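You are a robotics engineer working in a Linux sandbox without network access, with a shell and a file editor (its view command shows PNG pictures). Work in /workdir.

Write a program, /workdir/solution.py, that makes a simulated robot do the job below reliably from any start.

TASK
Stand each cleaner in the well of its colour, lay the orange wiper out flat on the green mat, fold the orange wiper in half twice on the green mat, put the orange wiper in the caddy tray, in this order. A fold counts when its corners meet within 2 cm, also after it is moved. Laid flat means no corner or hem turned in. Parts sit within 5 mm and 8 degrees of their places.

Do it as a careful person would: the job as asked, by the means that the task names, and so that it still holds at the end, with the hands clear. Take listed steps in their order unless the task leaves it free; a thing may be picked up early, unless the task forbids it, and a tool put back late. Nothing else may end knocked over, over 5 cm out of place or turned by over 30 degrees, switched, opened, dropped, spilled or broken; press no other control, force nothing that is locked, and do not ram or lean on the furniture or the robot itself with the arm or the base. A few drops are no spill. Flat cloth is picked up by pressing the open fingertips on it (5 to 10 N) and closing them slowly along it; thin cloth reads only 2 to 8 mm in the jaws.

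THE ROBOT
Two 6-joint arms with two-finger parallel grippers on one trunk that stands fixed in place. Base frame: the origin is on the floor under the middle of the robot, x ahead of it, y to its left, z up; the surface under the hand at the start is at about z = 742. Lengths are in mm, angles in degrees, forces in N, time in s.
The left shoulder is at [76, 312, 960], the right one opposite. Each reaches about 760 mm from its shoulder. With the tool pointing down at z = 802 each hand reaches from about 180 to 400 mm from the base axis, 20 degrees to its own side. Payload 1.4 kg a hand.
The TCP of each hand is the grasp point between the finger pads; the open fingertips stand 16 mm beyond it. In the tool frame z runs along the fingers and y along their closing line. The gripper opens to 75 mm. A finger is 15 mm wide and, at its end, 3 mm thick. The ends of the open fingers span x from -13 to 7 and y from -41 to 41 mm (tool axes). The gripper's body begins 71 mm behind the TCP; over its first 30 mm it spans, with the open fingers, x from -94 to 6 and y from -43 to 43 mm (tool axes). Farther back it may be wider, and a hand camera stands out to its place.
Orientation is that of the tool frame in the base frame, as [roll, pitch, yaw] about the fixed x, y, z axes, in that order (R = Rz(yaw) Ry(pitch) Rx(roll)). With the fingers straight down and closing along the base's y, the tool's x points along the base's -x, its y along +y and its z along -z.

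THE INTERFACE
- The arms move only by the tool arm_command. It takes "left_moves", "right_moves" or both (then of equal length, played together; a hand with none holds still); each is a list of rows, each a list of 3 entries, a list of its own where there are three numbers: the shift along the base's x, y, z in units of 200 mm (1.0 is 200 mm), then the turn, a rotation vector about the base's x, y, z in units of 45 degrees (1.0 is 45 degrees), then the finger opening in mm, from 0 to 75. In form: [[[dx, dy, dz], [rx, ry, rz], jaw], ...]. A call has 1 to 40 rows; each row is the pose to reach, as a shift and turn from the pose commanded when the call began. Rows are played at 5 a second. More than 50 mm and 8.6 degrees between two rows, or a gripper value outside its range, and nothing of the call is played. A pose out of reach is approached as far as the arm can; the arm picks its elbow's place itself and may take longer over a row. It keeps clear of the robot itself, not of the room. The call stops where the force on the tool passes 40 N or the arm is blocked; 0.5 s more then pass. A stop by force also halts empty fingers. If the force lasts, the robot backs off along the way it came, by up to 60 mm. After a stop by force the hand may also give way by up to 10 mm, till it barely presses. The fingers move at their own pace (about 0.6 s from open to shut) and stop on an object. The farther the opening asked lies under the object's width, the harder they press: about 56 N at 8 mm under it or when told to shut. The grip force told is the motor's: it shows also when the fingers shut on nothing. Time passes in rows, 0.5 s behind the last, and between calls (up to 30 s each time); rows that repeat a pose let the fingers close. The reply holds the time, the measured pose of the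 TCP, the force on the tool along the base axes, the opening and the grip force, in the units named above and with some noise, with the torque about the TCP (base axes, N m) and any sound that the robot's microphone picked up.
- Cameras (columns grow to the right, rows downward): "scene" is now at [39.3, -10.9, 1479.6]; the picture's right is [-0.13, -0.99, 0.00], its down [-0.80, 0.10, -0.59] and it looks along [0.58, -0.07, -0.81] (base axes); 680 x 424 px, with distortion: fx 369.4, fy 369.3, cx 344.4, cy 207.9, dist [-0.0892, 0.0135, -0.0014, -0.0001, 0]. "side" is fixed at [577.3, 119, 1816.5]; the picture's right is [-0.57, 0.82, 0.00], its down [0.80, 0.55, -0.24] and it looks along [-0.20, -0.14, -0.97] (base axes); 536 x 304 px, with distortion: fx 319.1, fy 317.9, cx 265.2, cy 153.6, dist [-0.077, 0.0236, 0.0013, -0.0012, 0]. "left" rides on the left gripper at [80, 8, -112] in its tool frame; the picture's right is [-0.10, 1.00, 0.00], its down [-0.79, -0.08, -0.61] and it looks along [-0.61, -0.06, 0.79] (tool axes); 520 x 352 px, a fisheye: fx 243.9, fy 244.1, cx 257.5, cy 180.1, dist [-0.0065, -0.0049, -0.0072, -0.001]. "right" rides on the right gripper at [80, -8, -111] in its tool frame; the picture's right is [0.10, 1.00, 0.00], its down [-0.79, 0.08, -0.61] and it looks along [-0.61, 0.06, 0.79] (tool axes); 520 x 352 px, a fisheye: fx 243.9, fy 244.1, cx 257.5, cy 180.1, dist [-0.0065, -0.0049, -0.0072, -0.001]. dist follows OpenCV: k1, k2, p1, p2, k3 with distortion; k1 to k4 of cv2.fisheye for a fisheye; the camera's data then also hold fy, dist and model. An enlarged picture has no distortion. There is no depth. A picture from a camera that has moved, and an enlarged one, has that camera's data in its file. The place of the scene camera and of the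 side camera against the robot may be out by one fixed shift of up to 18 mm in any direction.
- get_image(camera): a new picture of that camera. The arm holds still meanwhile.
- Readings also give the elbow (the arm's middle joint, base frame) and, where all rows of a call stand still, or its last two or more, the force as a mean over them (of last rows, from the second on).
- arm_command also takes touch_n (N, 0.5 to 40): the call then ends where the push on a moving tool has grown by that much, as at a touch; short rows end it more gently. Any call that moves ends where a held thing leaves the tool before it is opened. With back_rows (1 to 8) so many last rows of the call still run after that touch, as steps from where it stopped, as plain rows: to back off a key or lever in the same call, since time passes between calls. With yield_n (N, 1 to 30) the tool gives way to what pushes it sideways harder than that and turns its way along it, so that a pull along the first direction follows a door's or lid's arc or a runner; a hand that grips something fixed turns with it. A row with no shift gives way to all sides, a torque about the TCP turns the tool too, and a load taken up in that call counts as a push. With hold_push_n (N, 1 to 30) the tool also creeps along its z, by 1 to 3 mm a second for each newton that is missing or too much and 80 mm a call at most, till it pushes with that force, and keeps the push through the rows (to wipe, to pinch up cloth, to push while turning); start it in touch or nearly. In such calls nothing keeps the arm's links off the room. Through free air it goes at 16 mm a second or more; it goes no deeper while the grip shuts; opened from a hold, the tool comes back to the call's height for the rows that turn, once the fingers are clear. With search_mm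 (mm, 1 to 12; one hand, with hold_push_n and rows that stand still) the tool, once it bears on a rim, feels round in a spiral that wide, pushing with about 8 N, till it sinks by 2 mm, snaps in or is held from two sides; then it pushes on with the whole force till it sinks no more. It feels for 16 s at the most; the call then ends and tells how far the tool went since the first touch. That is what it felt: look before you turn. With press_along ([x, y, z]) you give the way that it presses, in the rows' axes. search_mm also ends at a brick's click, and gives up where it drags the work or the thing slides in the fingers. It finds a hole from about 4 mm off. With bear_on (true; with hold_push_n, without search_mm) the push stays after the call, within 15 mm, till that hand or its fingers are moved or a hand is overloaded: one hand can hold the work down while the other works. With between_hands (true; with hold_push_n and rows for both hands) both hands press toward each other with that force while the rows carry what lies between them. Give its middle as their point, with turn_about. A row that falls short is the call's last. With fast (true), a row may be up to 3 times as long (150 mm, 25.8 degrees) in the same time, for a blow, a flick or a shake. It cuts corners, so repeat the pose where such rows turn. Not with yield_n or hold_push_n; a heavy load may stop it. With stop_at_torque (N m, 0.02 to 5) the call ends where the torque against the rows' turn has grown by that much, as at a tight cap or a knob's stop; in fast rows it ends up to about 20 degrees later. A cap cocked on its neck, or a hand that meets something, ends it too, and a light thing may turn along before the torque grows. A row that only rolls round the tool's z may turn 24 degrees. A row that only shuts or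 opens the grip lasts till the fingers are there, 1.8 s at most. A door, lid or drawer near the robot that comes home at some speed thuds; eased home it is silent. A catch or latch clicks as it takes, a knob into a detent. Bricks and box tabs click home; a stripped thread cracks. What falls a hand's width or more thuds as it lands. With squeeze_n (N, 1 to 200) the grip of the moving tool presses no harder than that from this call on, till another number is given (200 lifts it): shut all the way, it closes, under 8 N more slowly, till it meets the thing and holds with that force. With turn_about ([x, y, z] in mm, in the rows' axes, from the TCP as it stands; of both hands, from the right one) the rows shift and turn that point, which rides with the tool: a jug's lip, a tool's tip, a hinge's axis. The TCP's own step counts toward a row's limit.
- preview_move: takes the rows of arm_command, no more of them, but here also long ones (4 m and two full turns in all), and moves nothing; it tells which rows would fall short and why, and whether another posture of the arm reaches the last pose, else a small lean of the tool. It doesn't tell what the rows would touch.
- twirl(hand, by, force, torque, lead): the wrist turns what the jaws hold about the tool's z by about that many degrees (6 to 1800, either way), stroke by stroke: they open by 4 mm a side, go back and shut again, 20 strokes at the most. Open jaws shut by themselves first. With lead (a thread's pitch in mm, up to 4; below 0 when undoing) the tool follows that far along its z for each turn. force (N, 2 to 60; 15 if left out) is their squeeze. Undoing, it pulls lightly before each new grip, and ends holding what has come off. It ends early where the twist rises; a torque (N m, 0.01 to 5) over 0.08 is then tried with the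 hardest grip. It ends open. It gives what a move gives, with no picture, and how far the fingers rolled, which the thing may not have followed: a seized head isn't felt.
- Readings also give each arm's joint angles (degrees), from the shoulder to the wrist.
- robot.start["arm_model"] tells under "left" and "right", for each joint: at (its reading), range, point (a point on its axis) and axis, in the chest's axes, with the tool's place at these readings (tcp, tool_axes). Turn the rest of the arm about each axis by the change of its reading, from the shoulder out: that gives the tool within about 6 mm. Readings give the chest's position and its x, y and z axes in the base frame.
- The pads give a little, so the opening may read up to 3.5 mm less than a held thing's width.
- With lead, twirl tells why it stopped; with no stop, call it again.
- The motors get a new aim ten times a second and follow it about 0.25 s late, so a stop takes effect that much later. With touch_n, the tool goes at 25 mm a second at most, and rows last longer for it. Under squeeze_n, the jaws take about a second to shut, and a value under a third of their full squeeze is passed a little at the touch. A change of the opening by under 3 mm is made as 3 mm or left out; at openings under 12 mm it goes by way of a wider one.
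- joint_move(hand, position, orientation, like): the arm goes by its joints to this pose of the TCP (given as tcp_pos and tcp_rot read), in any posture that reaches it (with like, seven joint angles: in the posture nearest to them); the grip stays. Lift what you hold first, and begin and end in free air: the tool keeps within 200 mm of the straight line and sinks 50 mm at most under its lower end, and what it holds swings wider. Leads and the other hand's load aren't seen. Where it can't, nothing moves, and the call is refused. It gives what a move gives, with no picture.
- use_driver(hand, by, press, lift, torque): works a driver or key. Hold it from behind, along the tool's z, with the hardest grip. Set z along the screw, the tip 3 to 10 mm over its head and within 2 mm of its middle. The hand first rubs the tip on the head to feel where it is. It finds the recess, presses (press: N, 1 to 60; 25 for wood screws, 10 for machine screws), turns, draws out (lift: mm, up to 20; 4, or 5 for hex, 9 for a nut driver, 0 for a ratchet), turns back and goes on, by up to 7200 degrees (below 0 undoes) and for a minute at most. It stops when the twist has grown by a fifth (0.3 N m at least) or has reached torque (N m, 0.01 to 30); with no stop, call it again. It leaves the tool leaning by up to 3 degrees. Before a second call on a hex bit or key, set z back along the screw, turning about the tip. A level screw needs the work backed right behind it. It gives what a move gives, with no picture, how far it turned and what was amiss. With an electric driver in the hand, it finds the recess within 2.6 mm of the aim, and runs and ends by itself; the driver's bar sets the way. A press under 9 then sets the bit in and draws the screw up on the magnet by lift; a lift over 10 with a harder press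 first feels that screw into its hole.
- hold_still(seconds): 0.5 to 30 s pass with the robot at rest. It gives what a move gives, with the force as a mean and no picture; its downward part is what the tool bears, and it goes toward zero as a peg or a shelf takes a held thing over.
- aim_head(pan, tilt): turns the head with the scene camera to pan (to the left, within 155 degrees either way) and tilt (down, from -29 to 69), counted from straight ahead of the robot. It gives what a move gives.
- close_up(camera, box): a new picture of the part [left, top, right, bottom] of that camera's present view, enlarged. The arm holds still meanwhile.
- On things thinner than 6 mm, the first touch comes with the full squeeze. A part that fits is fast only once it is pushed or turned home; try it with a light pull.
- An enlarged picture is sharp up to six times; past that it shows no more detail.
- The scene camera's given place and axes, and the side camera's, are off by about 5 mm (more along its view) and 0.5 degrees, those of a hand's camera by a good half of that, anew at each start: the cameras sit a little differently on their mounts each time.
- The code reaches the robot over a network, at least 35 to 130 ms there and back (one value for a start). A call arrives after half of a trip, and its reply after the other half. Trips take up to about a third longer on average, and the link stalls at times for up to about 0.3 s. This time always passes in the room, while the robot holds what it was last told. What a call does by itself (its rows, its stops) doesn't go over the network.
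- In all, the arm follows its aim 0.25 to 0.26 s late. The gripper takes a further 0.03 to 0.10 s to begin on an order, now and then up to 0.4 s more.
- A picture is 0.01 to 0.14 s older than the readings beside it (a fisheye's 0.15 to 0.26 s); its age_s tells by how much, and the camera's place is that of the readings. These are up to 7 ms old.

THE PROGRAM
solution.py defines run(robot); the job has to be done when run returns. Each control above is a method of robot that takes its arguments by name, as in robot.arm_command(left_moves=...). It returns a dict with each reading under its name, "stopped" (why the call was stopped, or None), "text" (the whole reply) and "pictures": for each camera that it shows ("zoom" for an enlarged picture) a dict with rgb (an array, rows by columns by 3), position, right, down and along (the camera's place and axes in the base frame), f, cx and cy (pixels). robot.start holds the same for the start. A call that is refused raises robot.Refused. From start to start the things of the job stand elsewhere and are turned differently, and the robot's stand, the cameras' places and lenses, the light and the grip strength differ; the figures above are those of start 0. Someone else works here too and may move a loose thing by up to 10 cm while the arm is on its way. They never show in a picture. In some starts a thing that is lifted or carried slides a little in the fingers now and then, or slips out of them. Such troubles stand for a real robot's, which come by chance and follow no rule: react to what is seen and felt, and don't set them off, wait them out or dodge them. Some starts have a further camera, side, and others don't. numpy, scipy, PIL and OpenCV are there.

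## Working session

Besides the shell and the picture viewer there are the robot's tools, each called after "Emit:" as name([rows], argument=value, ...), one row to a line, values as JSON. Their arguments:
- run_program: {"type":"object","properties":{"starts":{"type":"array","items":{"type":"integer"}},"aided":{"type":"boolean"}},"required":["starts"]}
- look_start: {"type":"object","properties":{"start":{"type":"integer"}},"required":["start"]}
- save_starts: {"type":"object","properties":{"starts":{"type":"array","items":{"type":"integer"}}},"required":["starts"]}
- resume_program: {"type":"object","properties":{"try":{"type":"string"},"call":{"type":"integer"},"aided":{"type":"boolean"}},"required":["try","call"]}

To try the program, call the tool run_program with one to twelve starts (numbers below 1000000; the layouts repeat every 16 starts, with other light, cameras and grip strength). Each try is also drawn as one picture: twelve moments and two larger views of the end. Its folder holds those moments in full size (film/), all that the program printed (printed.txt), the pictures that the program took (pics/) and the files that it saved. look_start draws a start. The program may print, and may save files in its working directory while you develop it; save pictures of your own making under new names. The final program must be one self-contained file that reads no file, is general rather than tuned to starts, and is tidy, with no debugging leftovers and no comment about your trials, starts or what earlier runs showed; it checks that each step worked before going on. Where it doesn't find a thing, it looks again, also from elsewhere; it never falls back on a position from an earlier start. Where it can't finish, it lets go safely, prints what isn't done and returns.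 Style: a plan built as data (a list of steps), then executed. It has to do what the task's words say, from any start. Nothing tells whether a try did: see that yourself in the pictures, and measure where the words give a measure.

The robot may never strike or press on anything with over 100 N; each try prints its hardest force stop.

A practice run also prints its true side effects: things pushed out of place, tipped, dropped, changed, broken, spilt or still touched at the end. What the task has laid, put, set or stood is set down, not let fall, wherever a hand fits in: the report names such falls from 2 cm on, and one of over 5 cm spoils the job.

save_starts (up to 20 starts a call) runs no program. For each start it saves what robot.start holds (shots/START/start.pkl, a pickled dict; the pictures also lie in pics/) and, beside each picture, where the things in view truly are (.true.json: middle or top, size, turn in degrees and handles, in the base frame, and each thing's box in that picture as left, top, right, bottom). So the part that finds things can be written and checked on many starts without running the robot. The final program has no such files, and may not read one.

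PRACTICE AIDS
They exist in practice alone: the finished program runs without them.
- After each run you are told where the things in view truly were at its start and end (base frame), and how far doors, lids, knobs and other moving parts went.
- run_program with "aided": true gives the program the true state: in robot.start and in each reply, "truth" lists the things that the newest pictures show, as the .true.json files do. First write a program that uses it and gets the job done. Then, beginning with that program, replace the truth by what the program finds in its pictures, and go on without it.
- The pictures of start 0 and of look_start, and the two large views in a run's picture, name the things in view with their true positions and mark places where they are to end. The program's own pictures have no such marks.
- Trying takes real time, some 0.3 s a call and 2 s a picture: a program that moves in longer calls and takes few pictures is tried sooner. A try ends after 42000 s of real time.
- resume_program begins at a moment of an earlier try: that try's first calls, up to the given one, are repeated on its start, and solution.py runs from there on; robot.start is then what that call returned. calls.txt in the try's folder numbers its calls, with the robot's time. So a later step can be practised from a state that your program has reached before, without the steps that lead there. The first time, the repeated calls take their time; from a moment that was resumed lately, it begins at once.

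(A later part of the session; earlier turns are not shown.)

```bash
cd /workdir && cat src/50_cleaners.py; cat build.sh dev/expI.py
```

```text
# ------------------------------------------------------------- the cleaners

# hole is the radius of the cleaner's well, and seat its place along the row of wells.
Cleaner = namedtuple("Cleaner", "name colour radius height cap_radius cap_height hole seat")
CLEANERS = (Cleaner("contact cleaner can", "red", 22.0, 125.0, 20.9, 30.0, 23.0, 66.5),
            Cleaner("alcohol bottle", "blue", 18.2, 100.0, 11.4, 21.0, 20.0, 12.5),
            Cleaner("swab tube", "green", 15.0, 90.0, 13.5, 21.5, 16.0, -34.5),
            Cleaner("grease pen", "yellow", 10.0, 110.0, 9.0, 21.0, 11.0, -74.5))
RIM_Z, FLOOR_Z = 778.0, 744.0
RING = 3.5  # the width of the coloured ring round each well

# How to move a cleaner: the poses that grip it where it is and in its well, each with the way that leads out.
Transfer = namedtuple("Transfer", "cleaner hand pick pick_exit place place_exit")
Ways = namedtuple("Ways", "poses exits cost gaps")


class Rod(namedtuple("Rod", "top axis")):
    """A cleaner's pose: the middle of its top, and the way from there to its foot."""

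    def at(self, depth):
        return self.top + np.multiply.outer(depth, self.axis)

    def placed(self, pose):
        return Rod(pose.pos + pose.rot @ self.top, pose.rot @ self.axis)


def barrel(rod, radius, depths, count=48):
    """Circles round a rod at these depths below its top."""
    first, second = np.linalg.svd(rod.axis[None])[2][1:]
    circle = radius * toward(np.arange(count) * 360 / count) @ [first, second]
    return (rod.at(depths)[:, None] + circle).reshape(-1, 3)


def hull(pixels):
    return pixels[cv2.convexHull(np.float32(pixels), returnPoints=False)[:, 0]]


def beyond(polygon, pixels):
    """How far each pixel lies outside a convex polygon."""
    normals = -leftward(unit(np.roll(polygon, -1, axis=0) - polygon))
    return (pixels @ normals.T - (polygon * normals).sum(axis=1)).max(axis=1)


def sight_caps(picture, cleaner, guess, spread, hinges=()):
    """The poses that explain a patch of a cleaner's colour as its cap, each after how well it does, best first.

    The top may lie off the guess by spread along the three axes, and the rod may have turned about the hinges."""
    def moved(x):
        return Rod(guess.top + x[:3] * spread, turn(x[3:] @ np.reshape(hinges, (-1, 3))) @ guess.axis)

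    def shape(x):
        return hull(picture.pixels(barrel(moved(x), cleaner.cap_radius, (0, cleaner.cap_height))))

    brush = cv2.getStructuringElement(cv2.MORPH_ELLIPSE, (1 + 2 * int(np.ptp(shape(np.zeros(3 + len(hinges))), axis=0).min() / 9),) * 2)
    labels, _ = ndimage.label(cv2.morphologyEx(np.uint8(mask_of(picture, cleaner.colour)), cv2.MORPH_OPEN, brush))
    found = [(0.0, guess)]
    for label in 1 + np.flatnonzero(np.bincount(labels.ravel())[1:] > 20):
        patch = np.argwhere(labels == label)[:, ::-1]
        across = np.linalg.svd(picture.rays(patch.mean(axis=0))[None])[2][1:]
        middle = guess.at(cleaner.cap_height / 2)
        x = vec(np.linalg.pinv(across * spread) @ across @ (picture.pos - middle), np.zeros(len(hinges)))
        if length(x) > 3 or not 0.35 < len(patch) / max(cv2.contourArea(np.float32(shape(x))), 1) < 2.2:
            continue
        border = outline(labels == label)
        x = robust_fit(lambda x: beyond(shape(x), border) + 0.9, x, (6, 1), lambda x: x, 5 / len(border) ** 0.5)
        shared = np.sum(beyond(shape(x), patch) < 0)
        found.append((shared / (cv2.contourArea(np.float32(shape(x))) + len(patch) - shared), moved(x)))
    return sorted(found, key=lambda item: -item[0])


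class Row(namedtuple("Row", "middle yaw")):
    """The caddy's row of wells; yaw is the heading from the tray to the wells."""

    def at(self, ahead, left):
        axis = toward(self.yaw)
        return self.middle + at_height(np.multiply.outer(ahead, axis) + np.multiply.outer(left, leftward(axis)), 0)

    def well(self, cleaner):
        return self.at(0, cleaner.seat)


def sight_wells(picture, guess, reach, cleaners, hidden):
    """The row of wells within reach of the guess, by the rings for these cleaners, or None.

    hidden are cleaners with their poses, in front of the rings."""
    masks = {cleaner: np.uint8(mask_of(picture, cleaner.colour)) for cleaner in cleaners}
    for cleaner, rod in hidden:
        cover = hull(picture.pixels(barrel(rod, cleaner.radius + 1, (0, cleaner.height))))
        cv2.fillConvexPoly(masks[cleaner], np.int32(cover), 0)
    steps = np.arange(-reach - 100, reach + 100.1, 1.5)
    ground = guess.middle + at_height(np.stack(np.meshgrid(steps, steps), axis=-1), 0)
    pixels = picture.pixels(ground)
    around = np.hypot(*np.meshgrid(*[np.arange(-33, 33.1, 1.5)] * 2))
    scores = {}
    for cleaner, mask in masks.items():
        ring, beside = (abs(around - cleaner.hole - RING / 2 - off) < 1.6 for off in (0, 5))
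        scores[cleaner] = cv2.filter2D(sample(mask, pixels) * picture.inside(pixels), -1,
                                       ring / ring.sum() - beside / beside.sum())
    yaws = guess.yaw + (np.arange(-30, 30.1, 1.5) if len(cleaners) > 1 else vec(0))
    votes = np.array([sum(np.roll(score, -np.int32(np.round(cleaner.seat * leftward(toward(yaw)) / 1.5))[::-1], (0, 1))
                          for cleaner, score in scores.items()) for yaw in yaws])
    k, *cell = np.unravel_index(np.argmax(votes), votes.shape)
    if votes.max() < 0.15 + 0.1 * len(cleaners):
        return None
    row = Row(ground[tuple(cell)], yaws[k])
    rays = {cleaner: picture.rays(np.argwhere(mask)[:, ::-1]) for cleaner, mask in masks.items() if mask.any()}

    def misses(x):
        moved = Row(row.middle + x[:3], row.yaw + x[3])
        return [length(strike(picture.pos, part, moved.middle[2]) - moved.well(cleaner)[:2]) - cleaner.hole - RING / 2
                for cleaner, part in rays.items()]

    x, whole = np.zeros(4), rays
    for band in (4.5, 3.2):
        rays = whole
        rays = {cleaner: part[abs(miss) < band] for (cleaner, part), miss in zip(whole.items(), misses(x))}
        x = robust_fit(lambda x: vec(*misses(x)), x, (6,), lambda x: x / 8, 8 / sum(map(len, rays.values())) ** 0.5)
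    return Row(row.middle + x[:3], row.yaw + x[3])


def sight_foot(picture, cleaner, well, rod, spread, resting):
    """The middle of a well and the shift of a held cleaner, from how its foot covers the dark hole; or None.

    The cleaner may lie off its guess by the rows of spread; a resting one stands on the rim."""
    def cover(shift, growth):
        sole = barrel(rod, cleaner.radius + growth - 1, (cleaner.height,))
        side = barrel(rod, cleaner.radius + growth, cleaner.height - vec(2, 45))
        return hull(picture.pixels(np.vstack([sole, side]) + shift))

    def border(mask):
        pixels = np.argwhere(mask & ~ndimage.binary_erosion(mask, border_value=1))[::2, ::-1]
        return pixels[length(strike(picture.pos, picture.rays(pixels), well[2]) - well[:2]) < cleaner.hole + 7]

    dark = cv2.GaussianBlur(np.float32(picture.rgb), (0, 0), 0.8).max(axis=-1) < 18
    inner = border(ndimage.binary_opening(dark, iterations=2))
    outer = border(ndimage.binary_closing(dark | mask_of(picture, cleaner.colour), iterations=2))
    outer = outer[beyond(cover(3 * rod.axis, 2), outer) > 0]
    if min(len(inner), len(outer)) < 50:
        return None
    rays, grain = (picture.rays(inner), picture.rays(outer)), length(well - picture.pos) / picture.lens[0, 0]

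    def misses(x):
        hole, ring = (length(strike(picture.pos, part, well[2] + x[2]) - well[:2] - x[:2]) - cleaner.hole for part in rays)
        return vec(np.maximum(hole, -grain * beyond(cover(x[3:6] @ spread, x[6]), inner)), ring - RING) + grain / 2

    def prior(x):
        height = (rod.at(cleaner.height) + x[3:6] @ spread - well - x[:3])[2]
        return vec(x[:3] / 3, x[3:6], x[6] / 0.35, resting * height / 0.2)

    fits = [robust_fit(misses, vec(np.zeros(5), slide, 0), (1.2, 0.4, 0.15), prior, 40 / len(inner) ** 0.5)
            for slide in (0, -1.2, 1.2)]
    x = min(fits, key=lambda x: np.minimum(abs(misses(x)), 0.5).sum())
    LOG('     fit', x[:3], x[3:6] * length(spread), x[6], 100 * np.mean(abs(misses(x)) < 0.35))
    SHOT(picture, 'foot', lines=[barrel(Rod(well + x[:3], UP), cleaner.hole, (0,)), barrel(rod, cleaner.radius + x[6], (cleaner.height - 2,)) + x[3:6] @ spread], extra=dict(colour=cleaner.colour, well=well, rod=rod, spread=spread, resting=resting))
    return (well + x[:3], x[3:6] @ spread) if np.mean(abs(misses(x)) < 0.35) > 0.45 else None


class Caddy:
    """Finding the cleaners and standing them in their wells."""

    LEANS = np.arange(-20, 70, 6.0)
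    DEPTHS = vec(12, 5)  # of the grip, below the cap
    AZIMUTHS = np.arange(-130, 131, 10.0)
    SLANTS = vec(0.8, 0.2)  # of the way in and out: 1 is along the fingers, 0 straight up

    # From the middle of the row of wells: how far ahead and to the left, half the size, and the top.
    PARTS = {"wells": (0, -2, (32, 100), RIM_Z), "front rim": (-229, -2, (3, 100), 768),
             "left rim": (-131, 96, (100, 3), 768), "right rim": (-131, -100, (100, 3), 768)}

    def __init__(self, bench):
        self.bench, self.rig = bench, bench.rig
        self.row, self.rods, self.seated = None, {}, set()

    def seat(self, cleaner):
        return Rod(at_height(self.row.well(cleaner), FLOOR_Z + cleaner.height), -UP)

    @staticmethod
    def post(cleaner, rod):
        return Post(rod.top[:2], cleaner.radius, rod.top[2])

    def locate(self, cleaner, picture):
        """Where a cleaner stands by a picture of the scene, with a closer look if that is news; or None."""
        def lies_at(rod, other):
            return length(strike(picture.pos, rod.top - picture.pos, other.top[2]) - other.top[:2]) < 5

        anywhere = Rod(vec(self.bench.on_mat(200, 250), TABLE_Z + cleaner.height), -UP)
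        rods = [rod for match, rod in sight_caps(picture, cleaner, anywhere, vec(130, 170, 0.2)) if match > 0.5]
        if cleaner in self.rods and any(lies_at(rod, self.rods[cleaner]) for rod in rods):
            return self.rods[cleaner]
        for rod in rods[:4]:
            closer = self.rig.look_at("scene", barrel(rod, 45, (-70, 40)))
            match, rod = sight_caps(closer, cleaner, rod, vec(35, 35, 0.2))[0]
            LOG('  closer', cleaner.colour, 100 * match)
            if match > 0.79:
                return self.seat(cleaner) if lies_at(rod, self.seat(cleaner)) else rod
        return None

    def survey(self, held=None):
        """Look for the caddy and the cleaners with the scene camera; tell which cleaners are not to be seen."""
        bench = self.bench
        area = at_height(bench.on_mat(vec(-60, -60, 450, 450), vec(-120, 560, -120, 560)), 800.0)
        picture = self.rig.look_at("scene", area)
        row = sight_wells(picture, self.row or Row(vec(bench.on_mat(60, 320), RIM_Z), bench.mat_yaw), 120,
                          CLEANERS, [(cleaner, self.seat(cleaner)) for cleaner in self.seated])
        if row is None:
            raise Trouble("the caddy is not to be seen")
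        self.row = Row(vec(strike(picture.pos, row.middle - picture.pos, RIM_Z), RIM_Z), row.yaw)
        for name, (ahead, left, half, top) in self.PARTS.items():
            bench.things[name] = Block(self.row.at(ahead, left)[:2], row.yaw, half, TABLE_Z, top)
        unseen = []
        for cleaner in (cleaner for cleaner in CLEANERS if cleaner != held):
            rod = self.locate(cleaner, picture)
            LOG('survey', cleaner.colour, rod and rod.top, ERR(bench, cleaner, rod))
            if rod is None:
                unseen.append(cleaner)
                continue
            (self.seated.add if rod.top[2] > TABLE_Z + cleaner.height + 2 else self.seated.discard)(cleaner)
            self.rods[cleaner] = rod
            bench.things[cleaner.name] = self.post(cleaner, rod)
        SHOT(picture, 'survey', marks=[self.row.well(c) for c in CLEANERS] + [r.top for r in self.rods.values()])
        return unseen

    def ways_in(self, hand, cleaner, rod, opening, rise, others):
        """All ways to grip an upright cleaner: poses, exits, a cost, and the gaps to the fixed and the other things."""
        lean, depth, azimuth, slant = np.meshgrid(self.LEANS, self.DEPTHS + cleaner.cap_height, self.AZIMUTHS,
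                                                  self.SLANTS, indexing="ij")
        poses = Pose(rod.top - depth[..., None] * UP, tool(azimuth.ravel(), lean.ravel()).reshape(*lean.shape, 3, 3))
        back = slant * np.tan(np.radians(np.clip(lean, 0, 48)))
        exits = (depth + 40)[..., None] * at_height(-back[..., None] * toward(azimuth), 1.0)
        arm = self.rig.arms[hand]
        room = np.min([arm.room(shifted(poses, shift)) for shift in (0, exits, rise * UP)], axis=0)
        reached = room > 3
        cost = np.where(reached, 2 * np.maximum(12 - room, 0) + 0.2 * abs(lean) + 2 * np.maximum(-lean, 0)
                        + 3 * (depth.max() > depth) + 0.04 * abs(wrap(azimuth - arm.bearing(rod.top))) + 1 - slant, np.inf)
        ways = Pose(poses.pos[reached] + np.multiply.outer((0, 0.45, 1), exits[reached]), poses.rot[reached])
        groups = {"fixed": [TABLE, *self.bench.obstacles([other.name for other in CLEANERS])], **others}
        gaps = {name: np.full(cost.shape, np.inf) for name in groups}
        for name, group in groups.items():
            if reached.any():
                gaps[name][reached] = clearance(ways, gripper_points(opening), group).min(axis=0)
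        return Ways(poses, exits, cost, gaps)

    def blindness(self, hand, cleaner, poses, post):
        """A cost for how far a post hides a cleaner's well from the camera of the hand that brings the cleaner."""
        well = self.row.well(cleaner)
        eyes = placed(poses, self.rig.mounts[hand].pos[None]) + (RIM_Z - FLOOR_Z) * UP
        gap = post.distance(well + (eyes - well) * np.linspace(0.05, 0.8, 16)[:, None]).min(axis=-1)
        return 300 * np.clip(0.9 - gap / cleaner.radius, 0, 1) ** 2

    def choose(self):
        """The transfer with which the safest order of all that are still to be made begins."""
        waiting = [cleaner for cleaner in self.rods if cleaner not in self.seated]
        options, blind = {}, {}
        for cleaner, hand in itertools.product(waiting, HANDS):
            others = {(other, seated): [self.post(other, self.seat(other) if seated else self.rods[other])]
                      for other in self.rods for seated in (False, True) if other != cleaner}
            options[cleaner, hand] = (
                self.ways_in(hand, cleaner, self.rods[cleaner], 2 * cleaner.radius + 18, 20, others),
                self.ways_in(hand, cleaner, self.seat(cleaner), 2 * cleaner.radius + 8, 50, others))
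            blind[cleaner, hand] = {key: self.blindness(hand, cleaner, options[cleaner, hand][1].poses, post)
                                    for key, (post,) in others.items()}

        @functools.cache
        def best(cleaner, seated):
            found = []
            for hand in HANDS:
                costs, around = [], [(other, other in seated) for other in self.rods if other != cleaner]
                for _, _, cost, gaps in options[cleaner, hand]:
                    gap = np.min([gaps[key] for key in ["fixed", *around]], axis=0)
                    costs.append(cost + 0.25 * np.maximum(18 - gap, 0) ** 2 + 1000 * (gap < 2))
                costs[1] += sum(blind[cleaner, hand][key] for key in around)
                total = sum(cost.min(axis=(2, 3)) for cost in costs)
                grip = np.unravel_index(np.argmin(total), total.shape)
                ends = []
                for (poses, exits, _, gaps), cost in zip(options[cleaner, hand], costs):
                    k = grip + np.unravel_index(np.argmin(cost[grip]), cost.shape[2:])
                    ends += [Pose(poses.pos[k], poses.rot[k]), exits[k]]
                found.append((total[grip], Transfer(cleaner, hand, *ends)))
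            return min(found, key=lambda item: item[0])

        orders = [[best(cleaner, frozenset(self.seated.union(order[:k]))) for k, cleaner in enumerate(order)]
                  for order in itertools.permutations(waiting)]
        order = min(orders, key=lambda order: sum(min(cost, 3000 - 100 * k) for k, (cost, _) in enumerate(order)))
        LOG('order', *[f"{t.cleaner.colour} {t.hand[0]} c{c:.0f} lean{np.degrees(np.arcsin(-t.pick.rot[2, 0])):.0f} az{heading(-leftward(t.pick.rot[:2, 1])):.0f}/{heading(-leftward(t.place.rot[:2, 1])):.0f} |" for c, t in order])
        if order[0][0] >= 1000:
            raise Trouble(f"no hand has room to move the {order[0][1].cleaner.name}")
        return order[0][1]

    def pick(self, transfer):
        """Take a cleaner off the table; tell its pose in the tool frame."""
        rig, cleaner, hand = self.rig, transfer.cleaner, transfer.hand
        self.bench.travel({hand: shifted(transfer.pick, transfer.pick_exit)}, {hand: 2 * cleaner.radius + 18})
        rig.wait(0.5)
        picture = rig.look(hand)
        SHOT(picture, 'before', marks=[r.top for r in self.rods.values()])
        for other, known in self.rods.items():
            sightings = [(match, length(unit(rod.top - picture.pos) - unit(known.top - picture.pos)) > 0.07)
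                         for match, rod in sight_caps(picture, other, known, vec(40, 40, 3)) if match]
            if sightings and sightings[0][0] > 0.87 and all(elsewhere for _, elsewhere in sightings):
                raise Trouble(f"the {other.name} has been moved")
        known = self.rods[cleaner]
        picture = rig.look_at(hand, barrel(known, cleaner.cap_radius + 15, (-12, cleaner.cap_height + 12)))
        match, rod = sight_caps(picture, cleaner, known, vec(5, 5, 4))[0]
        shift = rod.top - known.top
        LOG('  before', shift, 100 * match)
        if match < 0.6:
            raise Trouble(f"the {cleaner.name} is not where it was")
        grip = shifted(transfer.pick, shift)
        rig.move({hand: shifted(grip, 0.5 * transfer.pick_exit)}, step=20)
        rig.move({hand: grip}, step=14)
        rig.settle({hand: grip})
        HAND(hand, f'  at grip {tip_of(grip)}')
        rig.stand({hand: np.linspace(rig.width(hand), 2 * cleaner.radius - 10, 6).tolist() + [0, 0]})
        HAND(hand, '  gripped')
        if abs(rig.width(hand) - 2 * cleaner.radius + 1.2) > 3:
            raise Trouble(f"the fingers did not shut on the {cleaner.name}")
        pose = rig.pose(hand)
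        return Rod((rod.top - pose.pos) @ pose.rot * [1, 0, 1], unit(rod.axis @ pose.rot * [1, 0, 1]))

    def carry(self, transfer, held, goal):
        cleaner, hand = transfer.cleaner, transfer.hand
        load = barrel(held, cleaner.radius, np.linspace(0, cleaner.height, 8), 8)
        self.rig.move({hand: shifted(self.rig.pose(hand), 12 * UP)}, step=10)
        self.rig.move({hand: self.bench.route(hand, goal, [load], [cleaner.name])}, step=30)

    def lower(self, hand, forces):
        """Let the hand sink, with these forces in turn, till it bears on something."""
        for force in forces:
            height = self.rig.tip(hand)[2]
            self.rig.stand({hand: [0] * (3 + force)}, hold_push_n=force, press_along=[0, 0, -1])
            LOG('   lower', height - self.rig.tip(hand)[2], self.rig.state[hand + '_ft_force'])
            if height - self.rig.tip(hand)[2] < 0.8 * force + 1:
                return

    def release(self, transfer, way_out):
        self.rig.stand({transfer.hand: [2 * transfer.cleaner.radius + 8] * 2})
        self.rig.move({transfer.hand: shifted(self.rig.pose(transfer.hand), way_out)}, step=20)

    def insert(self, transfer, held):
        """Bring a held cleaner's foot over its well, watching it, and lower it to the bottom."""
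        rig, cleaner, hand = self.rig, transfer.cleaner, transfer.hand
        self.carry(transfer, held, shifted(transfer.place, (RIM_Z - FLOOR_Z + 18) * UP))
        rig.wait(0.5)
        picture = rig.look_at(hand, barrel(Rod(self.row.well(cleaner), UP), cleaner.hole + 22, (0,)))
        row = sight_wells(picture, self.row, 18, [cleaner], [(cleaner, held.placed(rig.pose(hand)))])
        SHOT(picture, 'rings', lines=[barrel(Rod(row.well(cleaner), UP), cleaner.hole, (0,))] if row else [])
        if row is None:
            raise Trouble(f"the well of the {cleaner.name} is not where it was")
        LOG('  rings', row.middle - self.row.middle, ERR(self.bench, cleaner, held.placed(rig.pose(hand))))
        rot = turn(np.degrees(np.cross(transfer.place.rot @ held.axis, -UP))) @ transfer.place.rot
        spread = np.array([2 * np.cross([0, 1, 0], held.axis), [0, 1, 0], 4 * held.axis])
        well, foot = row.well(cleaner), held.at(cleaner.height)

        def watch(resting):
            pose = rig.pose(hand)
            picture = rig.look_at(hand, barrel(Rod(well, UP), cleaner.hole + 8, (0, 10)))
            seen = sight_foot(picture, cleaner, well, held.placed(pose), spread @ pose.rot.T, resting)
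            if seen: LOG('   foot', placed(pose, (held.at(cleaner.height) + seen[1] @ pose.rot)[None])[0] - seen[0], 'resting' if resting else '')
            else: LOG('   foot unseen')
            return (seen[0], held.at(cleaner.height) + seen[1] @ pose.rot) if seen else (well, foot)

        def depth():
            return well[2] - placed(rig.pose(hand), foot[None])[0, 2]

        for attempt in range(6):
            for height in (11, 7.5, 4.5, 2.5):
                rig.nudge(hand, Pose(well + height * UP - rot @ foot, rot))
                if height > 3:
                    well, foot = watch(resting=False)
            LOG('   FOOT', placed(rig.pose(hand), foot[None])[0] - well)
            self.lower(hand, (3, 4, 5, 5))
            if depth() > 7:
                break
            well, foot = watch(resting=True)
            held, spread = Rod(foot - cleaner.height * held.axis, held.axis), 0.8 * unit(spread)
            if abs(rig.width(hand) - 2 * cleaner.radius) > 5:
                raise Trouble(f"the {cleaner.name} has slipped in the fingers")
        else:
            raise Trouble(f"the {cleaner.name} does not go into its well")
        if depth() < RIM_Z - FLOOR_Z - 6:
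            self.lower(hand, (8, 8))
        LOG('   END', placed(rig.pose(hand), foot[None])[0] - well, 'attempts', attempt + 1)
        self.release(transfer, transfer.place_exit)
        self.bench.things[cleaner.name] = self.post(cleaner, self.seat(cleaner))
        self.seated.add(cleaner)

    def put_back(self, transfer, held):
        self.carry(transfer, held, shifted(transfer.pick, 12 * UP))
        self.lower(transfer.hand, (3, 3, 3, 3))
        self.release(transfer, transfer.pick_exit)

    def move(self, transfer):
        """Make one transfer; a cleaner that cannot be brought into its well is stood where it was."""
        held = self.pick(transfer)
        try:
            self.insert(transfer, held)
        except Trouble:
            if self.rig.jaw[transfer.hand] == 0 and self.rig.width(transfer.hand) > 10:
                self.put_back(transfer, held)
            raise
#!/bin/bash
# ./build.sh [extra files appended]  -> solution.py ; also dev/sol.py (sources only, importable)
cd /workdir; cat src/*.py > dev/sol.py; cat src/*.py "$@" > solution.py; python3 -c "import ast;ast.parse(open('solution.py').read())"

def run2(robot):
    rig = Rig(robot); bench = Bench(rig); caddy = Caddy(bench)
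    bench.park(*HANDS); bench.find_mat(); LOG('mat', bench.mat, bench.mat_yaw, rig.scene_error.pos, TRUTH('green mat')['top'])
    LOG('unseen', caddy.survey(), 'row', caddy.row.middle - vec(bench.mat, 0), caddy.row.yaw)
    for h in HANDS: bench.true_arm(h)
    for attempt in range(7):
        unseen = caddy.survey()
        LOG('unseen', [c.colour for c in unseen], 'seated', [c.colour for c in caddy.seated])
        for c in unseen: caddy.rods.pop(c, None); caddy.seated.discard(c)
        if len(caddy.seated) + len(unseen) == 4: break
        t = caddy.choose()
        try:
            caddy.move(t)
        except Trouble as e:
            LOG('TROUBLE', e); HAND(t.hand); SHOT(rig.look('scene'), 'trouble'); SHOT(rig.look(t.hand), 'trouble')
        bench.park(t.hand)
    save(rig, bench)
```

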